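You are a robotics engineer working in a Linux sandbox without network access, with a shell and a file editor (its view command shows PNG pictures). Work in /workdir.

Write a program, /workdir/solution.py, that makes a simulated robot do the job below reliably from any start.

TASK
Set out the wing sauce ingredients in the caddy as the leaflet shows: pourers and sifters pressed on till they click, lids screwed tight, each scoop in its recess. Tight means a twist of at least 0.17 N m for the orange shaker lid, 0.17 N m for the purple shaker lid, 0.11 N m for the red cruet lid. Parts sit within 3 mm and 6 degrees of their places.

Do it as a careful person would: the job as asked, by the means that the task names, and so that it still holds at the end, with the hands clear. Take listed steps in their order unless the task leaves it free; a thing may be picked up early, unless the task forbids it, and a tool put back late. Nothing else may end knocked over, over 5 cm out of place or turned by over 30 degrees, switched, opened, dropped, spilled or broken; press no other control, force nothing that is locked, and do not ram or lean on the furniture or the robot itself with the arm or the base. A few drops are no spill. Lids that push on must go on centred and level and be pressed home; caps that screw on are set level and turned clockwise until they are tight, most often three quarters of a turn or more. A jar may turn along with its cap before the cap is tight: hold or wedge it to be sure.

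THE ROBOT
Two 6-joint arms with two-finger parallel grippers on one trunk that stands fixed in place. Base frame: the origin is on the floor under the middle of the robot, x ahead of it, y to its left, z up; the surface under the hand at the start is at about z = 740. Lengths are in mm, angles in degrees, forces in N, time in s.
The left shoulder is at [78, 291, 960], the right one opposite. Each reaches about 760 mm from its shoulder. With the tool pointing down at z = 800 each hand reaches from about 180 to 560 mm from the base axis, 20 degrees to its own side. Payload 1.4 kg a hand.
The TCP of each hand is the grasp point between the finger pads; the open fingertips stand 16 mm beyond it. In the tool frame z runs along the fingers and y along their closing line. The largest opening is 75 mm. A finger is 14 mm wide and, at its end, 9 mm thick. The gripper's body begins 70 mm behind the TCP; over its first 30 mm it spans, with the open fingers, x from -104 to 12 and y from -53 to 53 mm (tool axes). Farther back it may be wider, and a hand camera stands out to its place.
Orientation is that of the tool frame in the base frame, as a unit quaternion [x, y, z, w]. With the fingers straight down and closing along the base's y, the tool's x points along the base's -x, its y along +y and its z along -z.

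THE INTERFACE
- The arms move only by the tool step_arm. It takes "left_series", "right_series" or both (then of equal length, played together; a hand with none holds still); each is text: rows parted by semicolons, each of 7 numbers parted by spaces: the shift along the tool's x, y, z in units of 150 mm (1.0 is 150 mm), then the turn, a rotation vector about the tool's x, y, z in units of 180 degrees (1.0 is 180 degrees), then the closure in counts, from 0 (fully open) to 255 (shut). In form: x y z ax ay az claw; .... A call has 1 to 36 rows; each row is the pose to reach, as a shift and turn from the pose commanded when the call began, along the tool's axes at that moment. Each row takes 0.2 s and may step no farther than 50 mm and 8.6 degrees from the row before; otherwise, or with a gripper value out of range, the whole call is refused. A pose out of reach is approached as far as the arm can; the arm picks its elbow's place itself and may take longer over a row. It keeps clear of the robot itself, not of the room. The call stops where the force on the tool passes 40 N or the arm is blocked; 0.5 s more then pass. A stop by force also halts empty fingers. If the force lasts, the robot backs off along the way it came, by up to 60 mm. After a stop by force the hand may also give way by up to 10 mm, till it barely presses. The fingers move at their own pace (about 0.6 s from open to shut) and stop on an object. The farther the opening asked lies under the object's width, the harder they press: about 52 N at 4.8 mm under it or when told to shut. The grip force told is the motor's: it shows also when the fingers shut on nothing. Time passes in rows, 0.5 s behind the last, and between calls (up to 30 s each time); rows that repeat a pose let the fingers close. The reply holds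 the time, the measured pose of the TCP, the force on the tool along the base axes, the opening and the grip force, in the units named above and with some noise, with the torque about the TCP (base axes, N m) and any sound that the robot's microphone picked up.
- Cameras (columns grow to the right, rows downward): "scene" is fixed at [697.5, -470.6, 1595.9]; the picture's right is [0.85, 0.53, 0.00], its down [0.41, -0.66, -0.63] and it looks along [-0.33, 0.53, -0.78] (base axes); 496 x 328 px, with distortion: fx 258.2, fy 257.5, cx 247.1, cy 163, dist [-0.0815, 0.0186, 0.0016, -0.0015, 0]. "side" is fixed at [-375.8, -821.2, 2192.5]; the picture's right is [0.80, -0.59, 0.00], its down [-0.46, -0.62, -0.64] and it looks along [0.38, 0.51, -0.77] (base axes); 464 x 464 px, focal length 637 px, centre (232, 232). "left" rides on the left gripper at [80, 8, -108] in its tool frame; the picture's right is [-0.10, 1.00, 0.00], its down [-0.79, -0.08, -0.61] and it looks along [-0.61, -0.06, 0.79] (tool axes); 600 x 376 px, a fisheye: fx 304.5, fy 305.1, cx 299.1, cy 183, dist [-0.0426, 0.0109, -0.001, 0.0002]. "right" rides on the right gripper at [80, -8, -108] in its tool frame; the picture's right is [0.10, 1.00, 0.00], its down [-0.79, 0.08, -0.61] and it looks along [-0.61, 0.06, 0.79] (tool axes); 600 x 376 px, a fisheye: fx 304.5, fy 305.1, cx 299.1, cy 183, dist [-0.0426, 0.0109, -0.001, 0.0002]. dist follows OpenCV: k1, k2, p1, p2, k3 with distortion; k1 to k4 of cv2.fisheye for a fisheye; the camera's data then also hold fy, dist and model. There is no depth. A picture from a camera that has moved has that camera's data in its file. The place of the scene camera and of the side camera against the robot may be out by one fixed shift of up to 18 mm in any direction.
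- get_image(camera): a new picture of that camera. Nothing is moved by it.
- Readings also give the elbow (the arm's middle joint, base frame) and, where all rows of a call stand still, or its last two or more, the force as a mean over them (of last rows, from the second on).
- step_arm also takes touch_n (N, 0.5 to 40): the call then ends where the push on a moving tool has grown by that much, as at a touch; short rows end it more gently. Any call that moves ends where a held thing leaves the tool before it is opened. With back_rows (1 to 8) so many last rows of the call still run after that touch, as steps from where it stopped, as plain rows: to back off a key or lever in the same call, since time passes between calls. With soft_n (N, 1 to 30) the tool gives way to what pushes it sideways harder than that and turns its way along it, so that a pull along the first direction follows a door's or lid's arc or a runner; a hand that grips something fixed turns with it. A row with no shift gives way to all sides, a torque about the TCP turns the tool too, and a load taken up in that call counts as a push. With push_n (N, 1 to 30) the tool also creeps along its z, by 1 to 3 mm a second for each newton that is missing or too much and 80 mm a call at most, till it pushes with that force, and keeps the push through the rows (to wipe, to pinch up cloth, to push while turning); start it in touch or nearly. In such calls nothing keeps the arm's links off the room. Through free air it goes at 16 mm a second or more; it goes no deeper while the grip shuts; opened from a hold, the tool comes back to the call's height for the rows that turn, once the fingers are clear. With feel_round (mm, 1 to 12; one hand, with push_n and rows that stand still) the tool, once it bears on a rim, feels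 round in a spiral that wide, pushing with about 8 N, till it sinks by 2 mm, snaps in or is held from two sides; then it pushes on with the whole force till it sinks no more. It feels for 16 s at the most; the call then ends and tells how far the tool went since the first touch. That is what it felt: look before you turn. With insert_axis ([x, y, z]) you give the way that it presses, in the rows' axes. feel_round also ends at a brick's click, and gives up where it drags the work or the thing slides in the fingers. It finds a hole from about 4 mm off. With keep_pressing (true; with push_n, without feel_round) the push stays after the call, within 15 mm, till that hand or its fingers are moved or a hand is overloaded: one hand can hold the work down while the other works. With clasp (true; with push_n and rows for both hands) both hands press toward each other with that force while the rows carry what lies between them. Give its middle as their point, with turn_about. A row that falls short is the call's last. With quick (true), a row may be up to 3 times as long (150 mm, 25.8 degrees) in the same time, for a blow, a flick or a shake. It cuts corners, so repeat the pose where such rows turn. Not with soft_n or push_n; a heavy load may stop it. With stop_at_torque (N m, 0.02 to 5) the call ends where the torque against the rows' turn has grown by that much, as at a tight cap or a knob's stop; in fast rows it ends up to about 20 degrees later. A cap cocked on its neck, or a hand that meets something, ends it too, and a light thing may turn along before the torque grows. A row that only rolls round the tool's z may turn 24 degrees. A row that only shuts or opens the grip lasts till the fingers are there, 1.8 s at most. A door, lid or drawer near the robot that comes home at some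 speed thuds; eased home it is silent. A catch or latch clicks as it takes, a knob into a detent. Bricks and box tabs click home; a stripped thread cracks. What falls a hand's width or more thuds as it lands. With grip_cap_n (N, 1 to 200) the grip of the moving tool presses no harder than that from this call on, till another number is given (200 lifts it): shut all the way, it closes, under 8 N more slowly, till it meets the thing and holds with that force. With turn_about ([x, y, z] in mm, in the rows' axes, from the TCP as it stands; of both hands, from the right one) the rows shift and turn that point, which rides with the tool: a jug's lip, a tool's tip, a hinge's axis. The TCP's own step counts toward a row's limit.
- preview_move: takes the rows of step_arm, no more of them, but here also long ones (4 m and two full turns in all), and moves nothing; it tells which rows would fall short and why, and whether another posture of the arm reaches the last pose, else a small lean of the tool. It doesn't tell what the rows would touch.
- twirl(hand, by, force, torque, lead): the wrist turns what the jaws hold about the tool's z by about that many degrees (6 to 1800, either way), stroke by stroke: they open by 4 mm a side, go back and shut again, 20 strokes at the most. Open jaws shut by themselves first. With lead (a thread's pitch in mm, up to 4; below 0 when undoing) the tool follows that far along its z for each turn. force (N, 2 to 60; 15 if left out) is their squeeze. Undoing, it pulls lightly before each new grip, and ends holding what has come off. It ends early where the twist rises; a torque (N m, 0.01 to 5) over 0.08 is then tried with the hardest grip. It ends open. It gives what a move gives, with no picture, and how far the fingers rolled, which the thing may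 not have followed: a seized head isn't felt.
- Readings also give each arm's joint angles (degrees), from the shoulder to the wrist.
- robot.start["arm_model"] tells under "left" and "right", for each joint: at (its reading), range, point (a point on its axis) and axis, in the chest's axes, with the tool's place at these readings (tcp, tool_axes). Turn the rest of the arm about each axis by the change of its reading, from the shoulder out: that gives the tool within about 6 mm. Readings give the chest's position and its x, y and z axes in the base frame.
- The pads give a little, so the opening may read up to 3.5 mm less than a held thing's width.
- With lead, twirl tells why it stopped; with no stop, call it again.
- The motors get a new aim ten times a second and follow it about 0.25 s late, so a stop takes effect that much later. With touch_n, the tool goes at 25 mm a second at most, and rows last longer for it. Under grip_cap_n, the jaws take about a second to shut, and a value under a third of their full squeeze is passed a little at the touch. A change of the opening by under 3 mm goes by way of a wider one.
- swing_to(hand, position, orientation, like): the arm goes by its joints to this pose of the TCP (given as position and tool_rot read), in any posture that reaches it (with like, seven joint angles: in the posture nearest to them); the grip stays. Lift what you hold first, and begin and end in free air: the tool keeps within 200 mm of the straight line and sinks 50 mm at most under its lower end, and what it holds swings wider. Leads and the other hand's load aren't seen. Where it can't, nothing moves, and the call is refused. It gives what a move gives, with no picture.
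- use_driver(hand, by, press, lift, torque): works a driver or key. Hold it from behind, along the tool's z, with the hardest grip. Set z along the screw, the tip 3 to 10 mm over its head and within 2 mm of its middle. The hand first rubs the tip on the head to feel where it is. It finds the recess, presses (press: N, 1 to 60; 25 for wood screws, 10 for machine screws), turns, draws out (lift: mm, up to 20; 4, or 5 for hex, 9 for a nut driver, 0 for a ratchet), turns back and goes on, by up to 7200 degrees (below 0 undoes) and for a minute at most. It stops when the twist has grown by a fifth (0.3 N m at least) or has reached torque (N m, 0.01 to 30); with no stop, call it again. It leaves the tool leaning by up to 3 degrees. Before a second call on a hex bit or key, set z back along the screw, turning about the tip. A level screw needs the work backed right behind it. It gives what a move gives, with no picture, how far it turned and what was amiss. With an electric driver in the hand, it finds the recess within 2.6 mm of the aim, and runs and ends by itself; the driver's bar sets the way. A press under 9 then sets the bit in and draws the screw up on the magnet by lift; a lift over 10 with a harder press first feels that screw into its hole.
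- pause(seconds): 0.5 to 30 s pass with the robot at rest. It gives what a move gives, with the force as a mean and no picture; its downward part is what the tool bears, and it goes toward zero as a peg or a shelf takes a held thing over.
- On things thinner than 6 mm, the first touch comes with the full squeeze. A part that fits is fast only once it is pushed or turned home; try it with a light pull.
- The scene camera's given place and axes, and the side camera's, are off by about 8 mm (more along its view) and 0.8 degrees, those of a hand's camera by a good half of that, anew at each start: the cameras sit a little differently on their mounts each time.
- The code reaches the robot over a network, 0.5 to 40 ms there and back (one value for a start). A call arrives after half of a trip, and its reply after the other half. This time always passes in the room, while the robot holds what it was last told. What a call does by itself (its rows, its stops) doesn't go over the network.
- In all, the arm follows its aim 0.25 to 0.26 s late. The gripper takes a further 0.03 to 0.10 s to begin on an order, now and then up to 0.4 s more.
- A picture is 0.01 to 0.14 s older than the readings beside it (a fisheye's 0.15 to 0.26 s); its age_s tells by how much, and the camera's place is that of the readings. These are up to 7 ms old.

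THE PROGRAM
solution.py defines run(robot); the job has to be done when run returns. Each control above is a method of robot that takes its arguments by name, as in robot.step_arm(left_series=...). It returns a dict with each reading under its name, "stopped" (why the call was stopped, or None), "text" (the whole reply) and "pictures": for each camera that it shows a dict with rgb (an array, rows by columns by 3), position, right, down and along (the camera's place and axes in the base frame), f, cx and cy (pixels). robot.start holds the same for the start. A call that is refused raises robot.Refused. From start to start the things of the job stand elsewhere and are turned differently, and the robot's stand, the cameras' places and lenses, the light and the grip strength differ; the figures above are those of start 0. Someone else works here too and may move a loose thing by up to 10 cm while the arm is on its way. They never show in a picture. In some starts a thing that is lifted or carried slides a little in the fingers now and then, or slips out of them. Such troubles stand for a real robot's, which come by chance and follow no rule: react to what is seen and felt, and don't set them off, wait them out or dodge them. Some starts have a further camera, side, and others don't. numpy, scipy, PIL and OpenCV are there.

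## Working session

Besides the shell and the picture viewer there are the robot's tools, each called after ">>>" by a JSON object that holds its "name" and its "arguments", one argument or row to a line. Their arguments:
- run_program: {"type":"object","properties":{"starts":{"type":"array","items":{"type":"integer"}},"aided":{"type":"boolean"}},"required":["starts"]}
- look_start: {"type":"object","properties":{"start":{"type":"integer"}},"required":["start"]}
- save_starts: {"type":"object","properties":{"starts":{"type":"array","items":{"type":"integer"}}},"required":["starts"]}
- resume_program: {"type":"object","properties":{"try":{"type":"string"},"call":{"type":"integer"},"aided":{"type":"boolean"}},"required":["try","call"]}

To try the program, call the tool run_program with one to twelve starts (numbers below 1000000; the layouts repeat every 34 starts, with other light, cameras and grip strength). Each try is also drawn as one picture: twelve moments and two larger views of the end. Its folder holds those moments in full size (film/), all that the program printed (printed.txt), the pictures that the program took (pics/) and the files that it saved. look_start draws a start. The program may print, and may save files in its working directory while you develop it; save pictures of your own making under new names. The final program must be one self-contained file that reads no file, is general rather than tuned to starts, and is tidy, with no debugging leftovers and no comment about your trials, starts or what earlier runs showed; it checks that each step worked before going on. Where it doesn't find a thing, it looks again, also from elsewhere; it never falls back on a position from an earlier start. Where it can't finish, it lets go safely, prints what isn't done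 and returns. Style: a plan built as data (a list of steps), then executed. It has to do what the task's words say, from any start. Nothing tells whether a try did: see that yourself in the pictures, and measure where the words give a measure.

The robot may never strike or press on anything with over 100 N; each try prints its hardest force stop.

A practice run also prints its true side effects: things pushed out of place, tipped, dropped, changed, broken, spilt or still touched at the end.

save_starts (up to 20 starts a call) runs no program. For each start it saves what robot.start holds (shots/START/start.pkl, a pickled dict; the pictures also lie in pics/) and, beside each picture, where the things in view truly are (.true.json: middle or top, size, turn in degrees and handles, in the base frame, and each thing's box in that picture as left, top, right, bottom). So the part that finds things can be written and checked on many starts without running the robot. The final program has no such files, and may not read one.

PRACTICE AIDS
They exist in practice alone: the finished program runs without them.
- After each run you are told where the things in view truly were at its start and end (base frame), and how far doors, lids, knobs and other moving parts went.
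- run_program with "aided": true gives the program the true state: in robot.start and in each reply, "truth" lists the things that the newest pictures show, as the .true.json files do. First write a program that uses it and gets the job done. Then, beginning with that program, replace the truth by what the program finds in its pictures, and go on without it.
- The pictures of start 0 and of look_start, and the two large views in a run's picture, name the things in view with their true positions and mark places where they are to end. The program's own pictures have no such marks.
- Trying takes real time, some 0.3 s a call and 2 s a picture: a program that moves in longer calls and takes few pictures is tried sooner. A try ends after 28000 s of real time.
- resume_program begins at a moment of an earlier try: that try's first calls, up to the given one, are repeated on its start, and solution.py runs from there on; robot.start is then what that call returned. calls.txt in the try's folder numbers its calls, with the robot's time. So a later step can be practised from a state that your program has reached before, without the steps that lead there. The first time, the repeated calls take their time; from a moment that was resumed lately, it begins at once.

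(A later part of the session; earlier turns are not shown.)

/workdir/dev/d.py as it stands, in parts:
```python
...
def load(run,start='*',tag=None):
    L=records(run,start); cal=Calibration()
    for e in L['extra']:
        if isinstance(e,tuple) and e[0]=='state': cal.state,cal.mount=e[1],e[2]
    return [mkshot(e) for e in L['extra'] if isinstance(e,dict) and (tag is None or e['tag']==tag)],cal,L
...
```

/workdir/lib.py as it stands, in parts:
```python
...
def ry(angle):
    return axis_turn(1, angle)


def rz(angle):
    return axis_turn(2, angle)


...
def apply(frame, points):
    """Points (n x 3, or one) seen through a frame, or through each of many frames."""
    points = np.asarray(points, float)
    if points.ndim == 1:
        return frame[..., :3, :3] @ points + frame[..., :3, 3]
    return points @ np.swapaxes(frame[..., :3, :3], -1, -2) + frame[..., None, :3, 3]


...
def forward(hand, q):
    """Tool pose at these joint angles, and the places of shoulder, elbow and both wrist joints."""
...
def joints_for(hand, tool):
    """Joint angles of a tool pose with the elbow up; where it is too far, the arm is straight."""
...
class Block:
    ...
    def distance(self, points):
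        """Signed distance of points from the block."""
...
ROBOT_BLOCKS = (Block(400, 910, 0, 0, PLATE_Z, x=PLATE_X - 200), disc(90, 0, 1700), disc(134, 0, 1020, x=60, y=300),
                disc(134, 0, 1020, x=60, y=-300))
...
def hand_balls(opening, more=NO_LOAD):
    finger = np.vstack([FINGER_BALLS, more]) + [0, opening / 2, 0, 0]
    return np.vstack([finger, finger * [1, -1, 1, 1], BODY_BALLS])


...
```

```bash
cd /workdir && cat src/02_shapes.py | head -75; cat dev/plantest.py; sed -n '/^def why/,$p' dev/d.py
```

```text
# ---------------------------------------------------------------------------- shapes


@dataclass(frozen=True)
class Block:
    """An upright prism with rounded corners; its foot is narrower all round by taper. With a wall, it is hollow."""
    width: float
    depth: float
    corner: float
    low: float
    high: float
    x: float = 0.0
    y: float = 0.0
    taper: float = 0.0
    wall: float = 0.0

    def distance(self, points):
        """Signed distance of points from the block."""
        height = points[..., 2]
        over_x = np.abs(points[..., 0] - self.x) - self.width / 2 + self.corner
        over_y = np.abs(points[..., 1] - self.y) - self.depth / 2 + self.corner
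        side = np.hypot(np.maximum(over_x, 0), np.maximum(over_y, 0)) - self.corner
        side += np.minimum(np.maximum(over_x, over_y), 0)
        if self.taper:
            side += self.taper * np.clip((self.high - height) / (self.high - self.low), 0, 1)
        if self.wall:
            side = np.abs(side + self.wall / 2) - self.wall / 2
        level = np.maximum(self.low - height, height - self.high)
        return np.hypot(np.maximum(side, 0), np.maximum(level, 0)) + np.minimum(np.maximum(side, level), 0)

    def outline(self, count):
        """Points spread evenly round the top face, and their outward normals."""
        a, b = self.width / 2 - self.corner, self.depth / 2 - self.corner
        arc = np.pi / 2 * self.corner + 1e-6
        marks = np.cumsum([0, 2 * b, arc, 2 * a, arc, 2 * b, arc, 2 * a, arc]) + 1e-9 * np.arange(9)
        way = (np.arange(count) + 0.5) / count * marks[-1]
        angle = np.interp(way, marks, np.pi / 2 * np.array([0, 0, 1, 1, 2, 2, 3, 3, 4]))
        normal = np.stack([np.cos(angle), np.sin(angle), 0 * angle], -1)
        core = np.stack([np.interp(way, marks, a * np.array([1, 1, 1, -1, -1, -1, -1, 1, 1])) + self.x,
                         np.interp(way, marks, b * np.array([-1, 1, 1, 1, 1, -1, -1, -1, -1])) + self.y,
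                         np.full(count, self.high)], -1)
        return core + self.corner * normal, normal

    def rim(self, count, step=(0, 0, 0), weight=1.0):
        places, normal = self.outline(count)
        return Edges.of(places, np.cross(UP, normal), -normal, step, weight)

    def foot(self, count, eye, step=(0, 0, 0), weight=1.0):
        """The part of the lower edge that faces the eye."""
        places, normal = self.outline(count)
        places = places - self.taper * normal - (self.high - self.low) * UP
        return Edges.of(places, np.cross(UP, normal), -normal, step, weight)[self.facing(count, eye) > 0]

    def facing(self, count, eye):
        places, normal = self.outline(count)
        return ((eye - places) * (normal - UP * self.taper / (self.high - self.low))).sum(1)

    def limbs(self, count, eye, step=(0, 0, 0), weight=1.0):
        """The upright edges of the silhouette."""
        places, normal = self.outline(120)
        facing = self.facing(120, eye) > 0
        turning = np.flatnonzero(facing != np.roll(facing, 1))
        down = -self.taper * normal[turning] - (self.high - self.low) * UP
        part = np.linspace(0.12, 0.88, count)[:, None, None]
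        return Edges.of((places[turning] + part * down).reshape(-1, 3), np.tile(unit(down), (count, 1)),
                        np.tile(-normal[turning], (count, 1)), step, weight)

    def crosses(self, eye, points, margin=0.0, beyond=False):
        """Whether the block lies between the eye and each point (or on the ray behind it)."""
        way = points - eye
        rise = np.where(np.abs(way[:, 2]) < 1e-6, 1e-6, way[:, 2])
        ends = (np.array([[self.low - margin], [self.high + margin]]) - eye[2]) / rise
        near, far = np.clip(np.sort(ends, 0), *((1, 3) if beyond else (0, 1)))
        part = near + np.linspace(0.02, 0.98, 10)[:, None] * (far - near)
        return (far > near) & (self.distance(eye + part[..., None] * way).min(0) < margin)
from d import *
def room_of(l):
    st,mount,loose,trays,leaf=pickle.load(open(f'/workdir/dev/rooms/{l}.pkl','rb')); cal=Calibration(); cal.state,cal.mount=st,mount
    room=Room(cal); room.loose,room.trays,room.leaflet=dict(loose),trays,leaf; return room
def plan(l):
    room=room_of(l); rng=np.random.default_rng(0); t=time.time(); out=[f'layout {l} n={len(room.loose)} caddy {room.calibration.state[-3:]}']
    P=arrange(room)
    for step in P:
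        if step.stage>1 and step.name in room.loose:
            later=room.imagine(seats_of([o for o in PLAN if o.stage<step.stage])); a,b=effort(later,step)[0],effort(room,step)[0]
            if a>b+DETOUR:
                c,h,spot=choose_way(room,step.name,hold_costs(later,step.name,room.caddy@seats_of(PLAN)[step.name]),rng,later)
                out.append(f'  forward {step.name} {a:.1f} {b:.1f} -> {c:.1f} {h} {None if spot is None else spot[:3,3]}')
                if spot is not None: room.put(step.name,spot)
    line='  '
    for stage in range(0,6):
        steps=[s for s in P if s.stage==stage]
        while steps:
            step=most_urgent(room,steps); steps.remove(step); seat=seats_of(PLAN)[step.name]; txt=step.name.replace('half ','h').replace('tablespoon','TB').replace('teaspoon','ts').split()[0][:6]+':'
            if step.name in room.loose:
                for k in range(3):
                    c,h,spot=choose_way(room,step.name,hold_costs(room,step.name,room.caddy@seat,step.exacting),rng)
                    txt+=f'{h[0]}{c:.1f}'
                    if spot is None: break
                    txt+='>'; room.vacated.append(room.loose[step.name][:3,3]); room.put(step.name,spot)
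                room.vacated.append(room.loose[step.name][:3,3])
            room.forget(step.name); room.seated[step.name]=seat
            if stage==4:
                try: c,h,tilt,a,b=choose_strokes(room,step.name); txt+=f'[{h[0]}{c:.1f} t{tilt} s{a-b:.0f}]'
                except Setback: txt+='[NONE]'
            line+=txt+' '
    out.append(line+f' ({time.time()-t:.0f}s)'); return '\n'.join(out)
if __name__=='__main__':
    for l in sys.argv[1:]: print(plan(int(l)),flush=True)
def why(room,name,F=None,top=6):
    F=room.frames()[name] if F is None else F; H=holds_on(room,name); skip=[name]+room.stack(F); out=[]
    for hand in SIDE:
        T=F@H.tools; reach=reach_margin(room.calibration,hand,np.array([T,raised(T,50)])).min(0)
        for i in np.where(reach>-8)[0]:
            op=H.openings[i]; balls=hand_balls(op,TIP_BALLS-[0,5.5,0,0])
            g=float(clearance(hand,T[i],balls,room.walls(skip),25.)); fl=float(clearance(hand,T[i],balls[balls[:,2]<3.5],room.floors(),25.)); b=float(body_clearance(room.calibration,hand,T[i],op))
            out.append((min(g-1,fl+1,b-2,reach[i]+3.5),hand,stance_of(hand,T[i]).round(0),H.points[i],reach[i],g,fl,b,T[i],op))
    for o in sorted(out,key=lambda o:-o[0])[:top]: print('%.1f'%o[0],o[1],o[2],o[3],'reach %.1f gap %.1f floor %.1f body %.1f'%o[4:8],[(float(a),b,c) for a,b,c in nearest(room,o[8],o[9],skip,3) if 'floor' not in b][:1])
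```

```bash
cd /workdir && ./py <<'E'
D=pickle.load(open('/workdir/runs/036_start0/guard.pkl','rb'))
print(len(D), sum(d[0] is not None for d in D))
from collections import Counter
print(Counter((d[0] is None, d[5] is None, d[5]==0, d[6][:50]) for d in D))
balls=hand_balls(41.8)
def parts(T):
    q=joints_for('right',T[None])
    elbow,wrist,cuff=np.moveaxis(forward('right',q)[1][:,1:],1,0)
    motor=cuff+62*(rz(q[:,0])@ry(q[:,1:4].sum(1)-180))[:,:,0]
    P=np.vstack([apply(T,balls[:,:3]),motor,wrist]); R=np.r_[balls[:,3],40,40]
    best=min((float((b.distance(P)-R).min()),k,int((b.distance(P)-R).argmin())) for k,b in enumerate(ROBOT_BLOCKS))
    i=best[2]
    return best, (balls[i] if i<len(balls) else i-len(balls)), P[i]
for T,p,q,hd,t,i,why in D:
    if T is None: continue
    (g,k,j),ball,P=parts(T)
    print(p,'hd',hd,'t',t,'at',T[:3,3].round(0),'g %.1f'%g,'blk',k,np.round(ball,0),P.round(0))
E
```

```text
246 232
Counter({(False, False, False, "the arm would meet the robot's body"): 232, (True, True, False, ''): 12, (True, False, True, "the arm would meet the robot's body"): 2})
(340, -63, 759) hd -30 t -30 at [172. -63. 759.] g -17.8 blk 0 [  2. -25.  11.   4.] [153. -81. 750.]
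(340, -63, 759) hd -30 t -20 at [178. -63. 759.] g -10.7 blk 0 [  2. -25.  11.   4.] [160. -82. 749.]
(340, -63, 759) hd -30 t -10 at [184. -63. 759.] g -6.1 blk 0 [  7. -48. -75.   5.] [ 165. -108.  834.]
(340, -63, 759) hd -30 t 0 at [190. -63. 759.] g -12.0 blk 0 [  87.    0. -118.   24.] [115. -20. 877.]
(340, -63, 759) hd -30 t 20 at [289. -63. 759.] g -7.2 blk 0 [  87.    0. -118.   24.] [183.  -2. 840.]
(340, -63, 759) hd -30 t 37 at [304. -63. 759.] g -8.1 blk 0 [  87.    0. -118.   24.] [182.   7. 801.]
(340, -63, 759) hd -30 t 48 at [286. -63. 759.] g -30.6 blk 0 [  87.    0. -118.   24.] [159.  10. 773.]
(340, -63, 759) hd 0 t -30 at [149. -63. 759.] g -29.7 blk 0 [ 2. 25. 11.  4.] [141. -38. 750.]
(340, -63, 759) hd 0 t -20 at [156. -63. 759.] g -21.0 blk 0 [ 2. 25. 11.  4.] [150. -38. 749.]
(340, -63, 759) hd 0 t -10 at [162. -63. 759.] g -12.8 blk 0 [ 2. 25. 11.  4.] [158. -38. 748.]
(340, -63, 759) hd 0 t 0 at [173. -63. 759.] g -12.0 blk 0 [  87.    0. -118.   24.] [ 86. -63. 877.]
(340, -63, 759) hd 0 t 20 at [299. -63. 759.] g -13.5 blk 0 [  87.    0. -118.   24.] [176. -63. 840.]
(340, -63, 759) hd 0 t 37 at [317. -63. 759.] g -13.4 blk 0 [  87.    0. -118.   24.] [177. -63. 801.]
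(340, -63, 759) hd 0 t 48 at [301. -63. 759.] g -35.2 blk 0 [  87.    0. -118.   24.] [155. -63. 773.]
(340, -63, 759) hd 0 t 57 at [294. -63. 759.] g -42.1 blk 0 [  87.    0. -118.   24.] [148. -63. 750.]
(340, -63, 759) hd 30 t -20 at [178. -63. 759.] g -10.7 blk 0 [ 2. 25. 11.  4.] [160. -44. 749.]
(340, -63, 759) hd 30 t -10 at [184. -63. 759.] g -6.1 blk 0 [  7.  48. -75.   5.] [165. -18. 834.]
(340, -63, 759) hd 30 t 20 at [280. -63. 759.] g -15.8 blk 0 [  87.    0. -118.   24.] [ 174. -124.  840.]
(340, -63, 759) hd 30 t 37 at [295. -63. 759.] g -16.7 blk 0 [  87.    0. -118.   24.] [ 173. -133.  801.]
(340, -63, 759) hd 30 t 48 at [278. -63. 759.] g -38.5 blk 0 [  87.    0. -118.   24.] [ 151. -136.  773.]
(340, -63, 759) hd 60 t -20 at [197. -63. 759.] g -5.9 blk 0 [  7.  48. -75.   5.] [165. -22. 832.]
(340, -63, 759) hd 60 t -10 at [201. -63. 759.] g -8.8 blk 0 [  7.  48. -75.   5.] [162. -34. 834.]
(340, -63, 759) hd 60 t 0 at [205. -63. 759.] g -12.0 blk 0 [  87.    0. -118.   24.] [ 162. -138.  877.]
(340, -63, 759) hd 60 t 20 at [229. -63. 759.] g -21.8 blk 0 [  87.    0. -118.   24.] [ 168. -169.  840.]
(340, -63, 759) hd 60 t 37 at [238. -63. 759.] g -22.4 blk 0 [  87.    0. -118.   24.] [ 168. -185.  801.]
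(340, -63, 759) hd 90 t -30 at [215. -63. 759.] g -6.0 blk 0 [ -2.  40. -79.  15.] [175. -22. 826.]
(340, -63, 759) hd 90 t -20 at [215. -63. 759.] g -6.0 blk 0 [ -2.  40. -79.  15.] [175. -34. 833.]
(340, -63, 759) hd 90 t -10 at [215. -63. 759.] g -6.0 blk 0 [ -2.  40. -79.  15.] [175. -47. 836.]
(340, -63, 759) hd 90 t 0 at [215. -63. 759.] g -6.0 blk 0 [ -2.  40. -79.  15.] [175. -61. 838.]
(340, -63, 759) hd 90 t 20 at [213. -63. 759.] g -8.1 blk 0 [ -2.  40. -79.  15.] [173. -88. 834.]
(340, -63, 759) hd 90 t 48 at [215. -63. 759.] g -6.0 blk 0 [ -2.  40. -79.  15.] [ 175. -120.  813.]
(340, -63, 759) hd 90 t 57 at [214. -63. 759.] g -6.7 blk 0 [ -2.  40. -79.  15.] [ 174. -128.  804.]
(340, -63, 759) hd 120 t -30 at [268. -63. 759.] g -6.5 blk 0 [-90.  40. -79.  15.] [174.  19. 782.]
(340, -63, 759) hd 120 t -20 at [260. -63. 759.] g -11.9 blk 0 [-99.  48. -75.   5.] [159.  16. 796.]
(340, -63, 759) hd 120 t -10 at [254. -63. 759.] g -14.3 blk 0 [-99.  48. -75.   5.] [157.   9. 816.]
(340, -63, 759) hd 120 t 0 at [249. -63. 759.] g -12.8 blk 0 [-99.  48. -75.   5.] [158.  -1. 834.]
(340, -63, 759) hd 120 t 20 at [239. -63. 759.] g -6.7 blk 0 [-99.  48. -75.   5.] [163. -29. 863.]
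(340, -63, 759) hd 120 t 37 at [226. -63. 759.] g -0.4 blk 0 [-76.  41. -37.   6.] [171. -50. 834.]
(340, -63, 759) hd 120 t 48 at [214. -63. 759.] g -5.0 blk 0 [-76.  41. -37.   6.] [166. -63. 840.]
(340, -63, 759) hd 120 t 57 at [208. -63. 759.] g -4.2 blk 0 [-76.  41. -37.   6.] [167. -74. 843.]
(340, -63, 759) hd 140 t -30 at [289. -63. 759.] g -7.4 blk 0 [-90.  40. -79.  15.] [174. -18. 782.]
(340, -63, 759) hd 140 t -10 at [272. -63. 759.] g -14.4 blk 0 [-99.  48. -75.   5.] [157. -29. 816.]
(340, -63, 759) hd 140 t 0 at [264. -63. 759.] g -13.4 blk 0 [-99.  48. -75.   5.] [158. -36. 834.]
(340, -63, 759) hd 140 t 20 at [247. -63. 759.] g -6.3 blk 0 [-99.  48. -75.   5.] [165. -56. 863.]
(340, -63, 759) hd 140 t 37 at [229. -63. 759.] g 1.3 blk 0 [-76.  41. -37.   6.] [173. -70. 834.]
(340, -63, 759) hd 160 t -30 at [303. -63. 759.] g -2.2 blk 0 [-90.  40. -79.  15.] [179. -60. 782.]
(340, -63, 759) hd 160 t -10 at [283. -63. 759.] g -8.4 blk 0 [-99.  48. -75.   5.] [163. -70. 816.]
(340, -63, 759) hd 160 t 0 at [269. -63. 759.] g -11.9 blk 0 [-99.  48. -75.   5.] [159. -74. 834.]
(340, -63, 825) hd -30 t -30 at [188. -63. 825.] g -2.1 blk 0 [  2. -25.  11.   4.] [168. -81. 816.]
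(340, -63, 825) hd -30 t -20 at [186. -63. 825.] g -2.9 blk 0 [  2. -25.  11.   4.] [168. -82. 815.]
(340, -63, 825) hd -30 t -10 at [184. -63. 825.] g -3.4 blk 0 [  2. -41. -37.   6.] [ 168. -101.  862.]
(340, -63, 825) hd -30 t 0 at [188. -63. 825.] g -5.4 blk 0 [  2. -41. -37.   6.] [166. -98. 862.]
(340, -63, 825) hd -30 t 20 at [200. -63. 825.] g -4.1 blk 0 [  2. -41. -37.   6.] [167. -91. 859.]
(340, -63, 825) hd -30 t 37 at [289. -63. 825.] g -21.9 blk 0 [  87.    0. -118.   24.] [167.   7. 867.]
(340, -63, 825) hd -30 t 48 at [308. -63. 825.] g -8.5 blk 0 [  87.    0. -118.   24.] [181.  10. 839.]
(340, -63, 825) hd 0 t -20 at [173. -63. 825.] g -3.9 blk 0 [ 2. 25. 11.  4.] [167. -38. 815.]
(340, -63, 825) hd 0 t -10 at [171. -63. 825.] g -4.2 blk 0 [ 2. 25. 11.  4.] [166. -38. 814.]
(340, -63, 825) hd 0 t 0 at [169. -63. 825.] g -4.9 blk 0 [ 2. 27. -9.  6.] [167. -36. 834.]
(340, -63, 825) hd 0 t 20 at [181. -63. 825.] g -4.1 blk 0 [  2.  41. -37.   6.] [167. -22. 859.]
(340, -63, 825) hd 0 t 37 at [311. -63. 825.] g -18.7 blk 0 [  87.    0. -118.   24.] [171. -63. 867.]
(340, -63, 825) hd 0 t 48 at [320. -63. 825.] g -15.9 blk 0 [  87.    0. -118.   24.] [174. -63. 839.]
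(340, -63, 825) hd 0 t 57 at [321. -63. 825.] g -14.9 blk 0 [  87.    0. -118.   24.] [175. -63. 816.]
(340, -63, 825) hd 30 t -20 at [186. -63. 825.] g -2.9 blk 0 [ 2. 25. 11.  4.] [168. -44. 815.]
(340, -63, 825) hd 30 t 0 at [190. -63. 825.] g -3.2 blk 0 [  2.  41. -37.   6.] [168. -28. 862.]
(340, -63, 825) hd 30 t 20 at [201. -63. 825.] g -3.4 blk 0 [  2.  41. -37.   6.] [168. -35. 859.]
(340, -63, 825) hd 30 t 37 at [289. -63. 825.] g -21.9 blk 0 [  87.    0. -118.   24.] [ 167. -133.  867.]
(340, -63, 825) hd 30 t 48 at [300. -63. 825.] g -16.4 blk 0 [  87.    0. -118.   24.] [ 174. -136.  839.]
(340, -63, 825) hd 60 t -20 at [196. -63. 825.] g -5.6 blk 0 [  2.  41. -37.   6.] [166. -33. 860.]
(340, -63, 825) hd 60 t -10 at [199. -63. 825.] g -5.2 blk 0 [  2.  41. -37.   6.] [166. -38. 862.]
(340, -63, 825) hd 60 t 0 at [203. -63. 825.] g -4.8 blk 0 [  2.  41. -37.   6.] [167. -44. 862.]
(340, -63, 825) hd 60 t 20 at [209. -63. 825.] g -4.7 blk 0 [  2.  41. -37.   6.] [167. -55. 859.]
(340, -63, 825) hd 60 t 37 at [234. -63. 825.] g -22.1 blk 0 [  87.    0. -118.   24.] [ 164. -185.  867.]
(340, -63, 825) hd 60 t 48 at [243. -63. 825.] g -20.1 blk 0 [  87.    0. -118.   24.] [ 170. -189.  839.]
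(340, -63, 825) hd 90 t -30 at [211. -63. 825.] g -10.3 blk 0 [-60.  40. -79.  15.] [171.  28. 863.]
(340, -63, 825) hd 90 t -20 at [209. -63. 825.] g -10.7 blk 0 [-90.  40. -79.  15.] [169.  49. 868.]
(340, -63, 825) hd 90 t -10 at [209. -63. 825.] g -3.8 blk 0 [-76.  41. -37.   6.] [168.  18. 848.]
(340, -63, 825) hd 90 t 0 at [205. -63. 825.] g -7.4 blk 0 [-45.  41. -37.   6.] [164. -18. 862.]
(340, -63, 825) hd 90 t 20 at [206. -63. 825.] g -6.7 blk 0 [  2.  41. -37.   6.] [165. -77. 859.]
(340, -63, 825) hd 90 t 37 at [206. -63. 825.] g -6.0 blk 0 [-14.  41. -37.   6.] [166. -74. 863.]
(340, -63, 825) hd 120 t -30 at [261. -63. 825.] g -12.9 blk 0 [-90.  40. -79.  15.] [168.  19. 848.]
(340, -63, 825) hd 120 t -20 at [258. -63. 825.] g -11.3 blk 0 [-90.  40. -79.  15.] [167.  14. 868.]
(340, -63, 825) hd 120 t -10 at [253. -63. 825.] g -1.6 blk 0 [-86.  34. -55.  12.] [176.   2. 864.]
(340, -63, 825) hd 120 t 20 at [216. -63. 825.] g -4.9 blk 0 [-50.  36. -20.   4.] [166. -47. 861.]
(340, -63, 825) hd 120 t 37 at [204. -63. 825.] g -5.9 blk 0 [-37.  36. -20.   4.] [164. -66. 864.]
(340, -63, 825) hd 120 t 48 at [201. -63. 825.] g -5.8 blk 0 [-32.  30.   3.   2.] [163. -58. 846.]
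(340, -63, 825) hd 120 t 57 at [199. -63. 825.] g -6.1 blk 0 [-32.  30.   3.   2.] [162. -61. 850.]
(340, -63, 825) hd 140 t -30 at [288. -63. 825.] g -8.8 blk 0 [-90.  40. -79.  15.] [172. -18. 848.]
(340, -63, 825) hd 140 t -20 at [276. -63. 825.] g -11.5 blk 0 [-90.  40. -79.  15.] [165. -22. 868.]
(340, -63, 825) hd 140 t -10 at [269. -63. 825.] g -2.7 blk 0 [-86.  34. -55.  12.] [175. -28. 864.]
(340, -63, 825) hd 140 t 20 at [219. -63. 825.] g -4.6 blk 0 [-50.  36. -20.   4.] [166. -65. 861.]
(340, -63, 825) hd 140 t 37 at [203. -63. 825.] g -5.8 blk 0 [-32.  30.   3.   2.] [163. -69. 842.]
(340, -63, 825) hd 160 t -30 at [301. -63. 825.] g -4.3 blk 0 [-90.  40. -79.  15.] [177. -60. 848.]
(340, -63, 825) hd 160 t -20 at [283. -63. 825.] g -11.5 blk 0 [-90.  40. -79.  15.] [164. -62. 868.]
(340, -63, 825) hd 160 t -10 at [273. -63. 825.] g -5.3 blk 0 [-86.  34. -55.  12.] [173. -63. 864.]
(175, -63, 930) hd 0 t -20 at [175. -63. 869.] g -1.7 blk 0 [ 2. 25. 11.  4.] [169. -38. 859.]
(175, -63, 930) hd 0 t 0 at [175. -63. 768.] g -4.0 blk 0 [ -2. -40. -79.  15.] [ 177. -103.  847.]
(175, -63, 930) hd 0 t 20 at [175. -63. 849.] g -2.5 blk 0 [  2.  36. -20.   4.] [166. -27. 867.]
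(175, -63, 930) hd 0 t 45 at [175. -63. 854.] g -13.1 blk 0 [  87.    0. -118.   24.] [ 30. -63. 876.]
(175, -63, 930) hd 30 t -20 at [175. -63. 876.] g -5.8 blk 0 [-4. 25. 11.  4.] [162. -41. 864.]
(175, -63, 930) hd 30 t -10 at [175. -63. 874.] g -6.5 blk 0 [-4. 25. 11.  4.] [164. -40. 863.]
(175, -63, 930) hd 30 t 0 at [175. -63. 874.] g -7.1 blk 0 [ 2. 25. 11.  4.] [160. -42. 862.]
(175, -63, 930) hd 30 t 20 at [175. -63. 876.] g -5.3 blk 0 [ 2. 25. 11.  4.] [164. -40. 864.]
(175, -63, 930) hd 30 t 45 at [175. -63. 867.] g -7.2 blk 0 [ 2. 25.  4.  4.] [163. -40. 862.]
(175, -63, 930) hd 60 t -20 at [175. -63. 876.] g -5.8 blk 0 [-4. 25. 11.  4.] [153. -50. 864.]
(175, -63, 930) hd 60 t -10 at [175. -63. 876.] g -5.6 blk 0 [-4. 25. 11.  4.] [154. -49. 864.]
(175, -63, 930) hd 60 t 0 at [175. -63. 874.] g -7.1 blk 0 [ 2. 25. 11.  4.] [152. -52. 862.]
(175, -63, 930) hd 60 t 20 at [175. -63. 876.] g -5.3 blk 0 [ 2. 25. 11.  4.] [154. -49. 864.]
(175, -63, 930) hd 120 t -20 at [175. -63. 873.] g -8.5 blk 0 [-4. 25. 11.  4.] [153. -76. 861.]
(175, -63, 930) hd 120 t -10 at [175. -63. 873.] g -8.3 blk 0 [-4. 25. 11.  4.] [152. -74. 861.]
(175, -63, 930) hd 120 t 0 at [175. -63. 872.] g -9.2 blk 0 [ 2. 25. 11.  4.] [154. -78. 860.]
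(175, -63, 930) hd 120 t 20 at [175. -63. 873.] g -8.0 blk 0 [ 2. 25. 11.  4.] [152. -74. 862.]
(175, -63, 930) hd 120 t 45 at [175. -63. 872.] g -6.9 blk 0 [ 2. 25. 11.  4.] [150. -70. 863.]
(175, -63, 930) hd 150 t -20 at [175. -63. 874.] g -7.8 blk 0 [-4. 25. 11.  4.] [162. -85. 862.]
(175, -63, 930) hd 150 t -10 at [175. -63. 873.] g -8.3 blk 0 [-4. 25. 11.  4.] [161. -84. 861.]
(175, -63, 930) hd 150 t 0 at [175. -63. 872.] g -8.5 blk 0 [-4. 25. 11.  4.] [159. -83. 861.]
(175, -63, 930) hd 150 t 20 at [175. -63. 874.] g -7.3 blk 0 [ 2. 25. 11.  4.] [161. -84. 862.]
(175, -63, 930) hd 150 t 45 at [175. -63. 872.] g -6.9 blk 0 [ 2. 25. 11.  4.] [157. -82. 863.]
(190, -63, 930) hd 0 t 45 at [190. -63. 844.] g -22.6 blk 0 [  87.    0. -118.   24.] [ 45. -63. 866.]
(190, -63, 930) hd 30 t 0 at [190. -63. 822.] g -3.2 blk 0 [  2.  41. -37.   6.] [168. -28. 859.]
(190, -63, 930) hd 30 t 20 at [190. -63. 849.] g -2.5 blk 0 [  2.  36. -20.   4.] [164. -37. 867.]
(190, -63, 930) hd 60 t -20 at [190. -63. 872.] g -5.6 blk 0 [ 2. 25. 11.  4.] [165. -56. 863.]
(190, -63, 930) hd 60 t -10 at [190. -63. 872.] g -4.7 blk 0 [ 2. 25. 11.  4.] [166. -54. 862.]
(190, -63, 930) hd 60 t 0 at [190. -63. 874.] g -3.7 blk 0 [ 2. 25. 11.  4.] [167. -52. 862.]
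(190, -63, 930) hd 120 t -20 at [190. -63. 871.] g -10.1 blk 0 [-32.  23.   3.   2.] [155. -50. 857.]
(190, -63, 930) hd 120 t -10 at [190. -63. 872.] g -4.3 blk 0 [-32.  23.   3.   2.] [154. -48. 863.]
(190, -63, 930) hd 120 t 0 at [190. -63. 872.] g -4.5 blk 0 [-4. 25. 11.  4.] [166. -72. 860.]
(190, -63, 930) hd 120 t 20 at [190. -63. 871.] g -6.3 blk 0 [-4. 25. 11.  4.] [164. -69. 862.]
(190, -63, 930) hd 120 t 45 at [190. -63. 872.] g -5.6 blk 0 [ 2. 25. 11.  4.] [165. -70. 862.]
(190, -63, 930) hd 150 t -20 at [190. -63. 871.] g -10.1 blk 0 [-32.  23.   3.   2.] [154. -69. 857.]
(190, -63, 930) hd 150 t -10 at [190. -63. 866.] g -10.4 blk 0 [-32.  23.   3.   2.] [152. -68. 857.]
(190, -63, 930) hd 150 t 0 at [190. -63. 860.] g -10.4 blk 0 [-32.  23.   3.   2.] [151. -68. 857.]
(190, -63, 930) hd 150 t 20 at [190. -63. 859.] g -6.0 blk 0 [-14.  30.   3.   2.] [163. -82. 861.]
(190, -63, 930) hd 150 t 45 at [190. -63. 865.] g -2.6 blk 0 [-4. 25. 11.  4.] [168. -80. 860.]
(215, -63, 930) hd 0 t 0 at [215. -63. 751.] g -20.1 blk 0 [  87.    0. -118.   24.] [128. -63. 869.]
(215, -63, 930) hd 0 t 20 at [215. -63. 788.] g -19.7 blk 0 [  87.    0. -118.   24.] [ 93. -63. 869.]
(215, -63, 930) hd 0 t 45 at [215. -63. 844.] g -22.6 blk 0 [  87.    0. -118.   24.] [ 70. -63. 866.]
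(215, -63, 930) hd 30 t 0 at [215. -63. 751.] g -20.1 blk 0 [  87.    0. -118.   24.] [ 140. -106.  869.]
(215, -63, 930) hd 30 t 20 at [215. -63. 789.] g -19.0 blk 0 [  87.    0. -118.   24.] [ 109. -124.  870.]
(215, -63, 930) hd 30 t 45 at [215. -63. 845.] g -21.9 blk 0 [  87.    0. -118.   24.] [  89. -135.  867.]
(215, -63, 930) hd 60 t 20 at [215. -63. 813.] g 0.1 blk 0 [ -4.  34. -55.  12.] [178. -59. 866.]
(215, -63, 930) hd 60 t 45 at [215. -63. 844.] g -22.6 blk 0 [  87.    0. -118.   24.] [ 143. -189.  866.]
(215, -63, 930) hd 120 t -20 at [215. -63. 860.] g -7.1 blk 0 [-50.  36. -20.   4.] [157. -35. 862.]
(215, -63, 930) hd 120 t -10 at [215. -63. 851.] g -6.6 blk 0 [-50.  36. -20.   4.] [158. -36. 863.]
(215, -63, 930) hd 120 t 0 at [215. -63. 842.] g -7.2 blk 0 [-50.  36. -20.   4.] [159. -38. 862.]
(215, -63, 930) hd 120 t 20 at [215. -63. 828.] g -5.8 blk 0 [-50.  36. -20.   4.] [164. -47. 864.]
(215, -63, 930) hd 120 t 45 at [215. -63. 781.] g -5.7 blk 0 [-76.  41. -37.   6.] [166. -60. 861.]
(215, -63, 930) hd 150 t -20 at [215. -63. 860.] g -7.1 blk 0 [-50.  36. -20.   4.] [151. -67. 862.]
(215, -63, 930) hd 150 t -10 at [215. -63. 851.] g -6.6 blk 0 [-50.  36. -20.   4.] [152. -68. 863.]
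(215, -63, 930) hd 150 t 0 at [215. -63. 841.] g -7.9 blk 0 [-50.  36. -20.   4.] [154. -69. 862.]
(260, -63, 745) hd 0 t -35 at [136. -63. 745.] g -42.5 blk 0 [ 2. 25. 11.  4.] [128. -38. 737.]
(260, -63, 755) hd 0 t -35 at [142. -63. 755.] g -36.5 blk 0 [ 2. 25. 11.  4.] [134. -38. 747.]
(260, -63, 765) hd 0 t -35 at [149. -63. 765.] g -30.0 blk 0 [ 2. 25. 11.  4.] [140. -38. 757.]
(260, -63, 775) hd 0 t -35 at [156. -63. 775.] g -22.5 blk 0 [ 2. 25. 11.  4.] [148. -38. 767.]
(260, -63, 785) hd 0 t -35 at [164. -63. 785.] g -15.0 blk 0 [ 2. 25. 11.  4.] [155. -38. 777.]
(260, -63, 795) hd 0 t -35 at [170. -63. 795.] g -9.5 blk 0 [ 2. 25. 11.  4.] [161. -38. 787.]
(260, -63, 805) hd 0 t -35 at [176. -63. 805.] g -3.0 blk 0 [ 2. 25. 11.  4.] [167. -38. 797.]
(260, -63, 815) hd 0 t -35 at [176. -63. 815.] g -3.0 blk 0 [ 2. 25. 11.  4.] [167. -38. 807.]
(260, -63, 825) hd 0 t -35 at [176. -63. 825.] g -3.0 blk 0 [ 2. 25. 11.  4.] [167. -38. 817.]
(260, -63, 835) hd 0 t -35 at [176. -63. 835.] g -3.0 blk 0 [ 2. 25. 11.  4.] [167. -38. 827.]
(260, -63, 845) hd 0 t -35 at [176. -63. 845.] g -3.0 blk 0 [ 2. 25. 11.  4.] [167. -38. 837.]
(260, -63, 855) hd 0 t -35 at [176. -63. 855.] g -3.0 blk 0 [ 2. 25. 11.  4.] [167. -38. 847.]
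(260, -63, 865) hd 0 t -35 at [176. -63. 865.] g -3.0 blk 0 [ 2. 25. 11.  4.] [167. -38. 857.]
(260, -63, 875) hd 0 t -35 at [164. -63. 875.] g -6.1 blk 0 [-4. 25. 11.  4.] [161. -38. 863.]
(360, -220, 759) hd 0 t -20 at [ 156. -220.  759.] g -21.0 blk 0 [ 2. 25. 11.  4.] [ 150. -195.  749.]
(360, -220, 759) hd 0 t 0 at [ 195. -220.  759.] g -12.0 blk 0 [  87.    0. -118.   24.] [ 108. -220.  877.]
(360, -220, 759) hd 0 t 20 at [ 299. -220.  759.] g -13.4 blk 0 [  87.    0. -118.   24.] [ 177. -220.  840.]
(360, -220, 759) hd 60 t -20 at [ 197. -220.  759.] g -5.7 blk 0 [  7.  48. -75.   5.] [ 165. -179.  832.]
(360, -220, 759) hd 60 t 0 at [ 204. -220.  759.] g -12.0 blk 0 [  87.    0. -118.   24.] [ 161. -295.  877.]
(360, -220, 759) hd 60 t 20 at [ 229. -220.  759.] g -22.3 blk 0 [  87.    0. -118.   24.] [ 168. -326.  840.]
(360, -220, 759) hd -60 t -20 at [ 197. -220.  759.] g -5.7 blk 0 [  7. -48. -75.   5.] [ 165. -261.  832.]
(360, -220, 759) hd -60 t 0 at [ 206. -220.  759.] g -12.0 blk 0 [  87.    0. -118.   24.] [ 162. -145.  877.]
(360, -220, 825) hd 0 t -20 at [ 173. -220.  825.] g -3.7 blk 0 [ 2. 25. 11.  4.] [ 167. -195.  815.]
(360, -220, 825) hd 0 t 0 at [ 168. -220.  825.] g -8.2 blk 3 [  87.    0. -118.   24.] [  81. -220.  943.]
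(360, -220, 825) hd 0 t 20 at [ 205. -220.  825.] g -7.7 blk 3 [  87.    0. -118.   24.] [  83. -220.  906.]
(360, -220, 825) hd 60 t -20 at [ 197. -220.  825.] g -4.7 blk 0 [  2.  41. -37.   6.] [ 167. -190.  860.]
(360, -220, 825) hd 60 t 20 at [ 209. -220.  825.] g -4.8 blk 0 [  2.  41. -37.   6.] [ 167. -212.  859.]
(360, -220, 825) hd -60 t -20 at [ 196. -220.  825.] g -5.5 blk 0 [  2. -41. -37.   6.] [ 166. -250.  860.]
(360, -220, 825) hd -60 t 0 at [ 199. -220.  825.] g -8.5 blk 0 [  2. -41. -37.   6.] [ 163. -239.  862.]
(360, -220, 825) hd -60 t 20 at [ 209. -220.  825.] g -4.8 blk 0 [  2. -41. -37.   6.] [ 167. -228.  859.]
(360, -300, 759) hd 0 t -20 at [ 156. -300.  759.] g -36.7 blk 3 [  87.    0. -118.   24.] [ 114. -300.  900.]
(360, -300, 759) hd 0 t 0 at [ 203. -300.  759.] g -35.1 blk 3 [  87.    0. -118.   24.] [ 116. -300.  877.]
(360, -300, 759) hd 60 t -20 at [ 197. -300.  759.] g -5.7 blk 0 [  7.  48. -75.   5.] [ 165. -259.  832.]
(360, -300, 759) hd 60 t 0 at [ 204. -300.  759.] g -12.0 blk 0 [  87.    0. -118.   24.] [ 161. -375.  877.]
(360, -300, 759) hd 60 t 20 at [ 229. -300.  759.] g -22.3 blk 0 [  87.    0. -118.   24.] [ 168. -406.  840.]
(360, -300, 759) hd -60 t -20 at [ 197. -300.  759.] g -5.7 blk 0 [  7. -48. -75.   5.] [ 165. -341.  832.]
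(360, -300, 759) hd -60 t 0 at [ 206. -300.  759.] g -12.0 blk 0 [  87.    0. -118.   24.] [ 162. -225.  877.]
(360, -300, 759) hd -60 t 20 at [ 247. -300.  759.] g -4.2 blk 0 [  87.    0. -118.   24.] [ 186. -194.  840.]
(360, -300, 825) hd 0 t -20 at [ 181. -300.  825.] g -11.5 blk 3 [  87.    0. -118.   24.] [ 139. -300.  966.]
(360, -300, 825) hd 0 t 0 at [ 225. -300.  825.] g -13.1 blk 3 [  87.    0. -118.   24.] [ 138. -300.  943.]
(360, -300, 825) hd 0 t 20 at [ 241. -300.  825.] g -32.5 blk 3 [  87.    0. -118.   24.] [ 118. -300.  906.]
(360, -300, 825) hd 60 t -20 at [ 197. -300.  825.] g -4.7 blk 0 [  2.  41. -37.   6.] [ 167. -270.  860.]
(360, -300, 825) hd 60 t 20 at [ 209. -300.  825.] g -4.8 blk 0 [  2.  41. -37.   6.] [ 167. -292.  859.]
(360, -300, 825) hd -60 t -20 at [ 196. -300.  825.] g -5.5 blk 0 [  2. -41. -37.   6.] [ 166. -330.  860.]
(360, -300, 825) hd -60 t 0 at [ 199. -300.  825.] g -8.5 blk 0 [  2. -41. -37.   6.] [ 163. -319.  862.]
(360, -300, 825) hd -60 t 20 at [ 209. -300.  825.] g -4.8 blk 0 [  2. -41. -37.   6.] [ 167. -308.  859.]
(360, -380, 759) hd 0 t -20 at [ 156. -380.  759.] g -21.0 blk 0 [ 2. 25. 11.  4.] [ 150. -355.  749.]
(360, -380, 759) hd 0 t 0 at [ 189. -380.  759.] g -12.0 blk 0 [  87.    0. -118.   24.] [ 102. -380.  877.]
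(360, -380, 759) hd 0 t 20 at [ 299. -380.  759.] g -13.4 blk 0 [  87.    0. -118.   24.] [ 177. -380.  840.]
(360, -380, 759) hd 60 t -20 at [ 197. -380.  759.] g -5.7 blk 0 [  7.  48. -75.   5.] [ 165. -339.  832.]
(360, -380, 759) hd 60 t 0 at [ 205. -380.  759.] g -12.0 blk 0 [  87.    0. -118.   24.] [ 162. -455.  877.]
(360, -380, 759) hd 60 t 20 at [ 216. -380.  759.] g -12.5 blk 0 [  7.  48. -75.   5.] [ 159. -384.  827.]
(360, -380, 759) hd -60 t -20 at [ 197. -380.  759.] g -5.7 blk 0 [  7. -48. -75.   5.] [ 165. -421.  832.]
(360, -380, 759) hd -60 t 0 at [ 206. -380.  759.] g -12.0 blk 0 [  87.    0. -118.   24.] [ 162. -305.  877.]
(360, -380, 759) hd -60 t 20 at [ 247. -380.  759.] g -4.2 blk 0 [  87.    0. -118.   24.] [ 186. -274.  840.]
(360, -380, 825) hd 0 t -20 at [ 173. -380.  825.] g -3.7 blk 0 [ 2. 25. 11.  4.] [ 167. -355.  815.]
(360, -380, 825) hd 0 t 0 at [ 169. -380.  825.] g -8.0 blk 3 [  87.    0. -118.   24.] [  82. -380.  943.]
(360, -380, 825) hd 0 t 20 at [ 188. -380.  825.] g -10.8 blk 3 [  87.    0. -118.   24.] [  66. -380.  906.]
(360, -380, 825) hd 60 t 0 at [ 202. -380.  825.] g -5.6 blk 0 [  2.  41. -37.   6.] [ 166. -361.  862.]
(360, -380, 825) hd 60 t 20 at [ 210. -380.  825.] g -4.0 blk 0 [  2.  41. -37.   6.] [ 167. -372.  859.]
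(360, -380, 825) hd -60 t -20 at [ 196. -380.  825.] g -5.5 blk 0 [  2. -41. -37.   6.] [ 166. -410.  860.]
(360, -380, 825) hd -60 t 0 at [ 199. -380.  825.] g -8.5 blk 0 [  2. -41. -37.   6.] [ 163. -399.  862.]
(360, -380, 825) hd -60 t 20 at [ 209. -380.  825.] g -4.8 blk 0 [  2. -41. -37.   6.] [ 167. -388.  859.]
(165, -560, 759) hd -90 t 0 at [ 165. -446.  759.] g -22.3 blk 0 [ -2. -40. -79.  15.] [ 125. -448.  838.]
(165, -560, 759) hd -45 t 0 at [ 165. -443.  759.] g -16.0 blk 0 [ -2. -13. -79.  15.] [ 157. -454.  838.]
(165, -560, 759) hd -45 t 20 at [ 165. -529.  759.] g -36.2 blk 0 [  87.    0. -118.   24.] [  79. -443.  840.]
(165, -560, 759) hd -130 t 0 at [ 165. -467.  759.] g -28.8 blk 0 [  7. -48. -75.   5.] [ 133. -431.  834.]
(165, -560, 759) hd -130 t 20 at [ 165. -484.  759.] g -30.5 blk 0 [ -2. -40. -79.  15.] [ 151. -439.  834.]
(165, -560, 825) hd -90 t 0 at [ 165. -441.  825.] g -21.4 blk 0 [  2. -27.  -9.   6.] [ 138. -440.  834.]
(165, -560, 825) hd -90 t 20 at [ 165. -450.  825.] g -18.6 blk 0 [  2. -36. -20.   4.] [ 129. -441.  843.]
(165, -560, 825) hd -45 t 0 at [ 165. -426.  825.] g -17.6 blk 0 [  2. -25.  11.   4.] [ 145. -442.  814.]
(165, -560, 825) hd -45 t 20 at [ 165. -453.  825.] g -21.6 blk 3 [  87.    0. -118.   24.] [  79. -367.  906.]
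(165, -560, 825) hd -130 t 0 at [ 165. -462.  825.] g -22.8 blk 0 [  2. -36. -20.   4.] [ 139. -437.  846.]
(165, -560, 825) hd -130 t 20 at [ 165. -474.  825.] g -16.0 blk 0 [  2. -36. -20.   4.] [ 144. -443.  843.]
(190, -560, 759) hd -90 t 0 at [ 190. -446.  759.] g -22.3 blk 0 [ -2. -40. -79.  15.] [ 150. -448.  838.]
(190, -560, 759) hd -45 t 0 at [ 190. -418.  759.] g -17.9 blk 0 [ -2. -40. -79.  15.] [ 163. -448.  838.]
(190, -560, 759) hd -45 t 20 at [ 190. -529.  759.] g -36.2 blk 0 [  87.    0. -118.   24.] [ 104. -443.  840.]
(190, -560, 759) hd -130 t 0 at [ 190. -466.  759.] g -22.9 blk 0 [ -2. -40. -79.  15.] [ 158. -442.  838.]
(190, -560, 759) hd -130 t 20 at [ 190. -474.  759.] g -20.5 blk 0 [-30. -40. -79.  15.] [ 159. -449.  843.]
(190, -560, 825) hd -90 t 0 at [ 190. -441.  825.] g -16.4 blk 0 [  2. -36. -20.   4.] [ 154. -439.  846.]
(190, -560, 825) hd -45 t 0 at [ 190. -414.  825.] g -8.5 blk 0 [  2. -41. -37.   6.] [ 160. -442.  862.]
(190, -560, 825) hd -45 t 20 at [ 190. -428.  825.] g -30.7 blk 3 [  87.    0. -118.   24.] [ 104. -342.  906.]
(190, -560, 825) hd -130 t 20 at [ 190. -464.  825.] g -10.1 blk 0 [-11. -36. -20.   4.] [ 160. -443.  848.]
```

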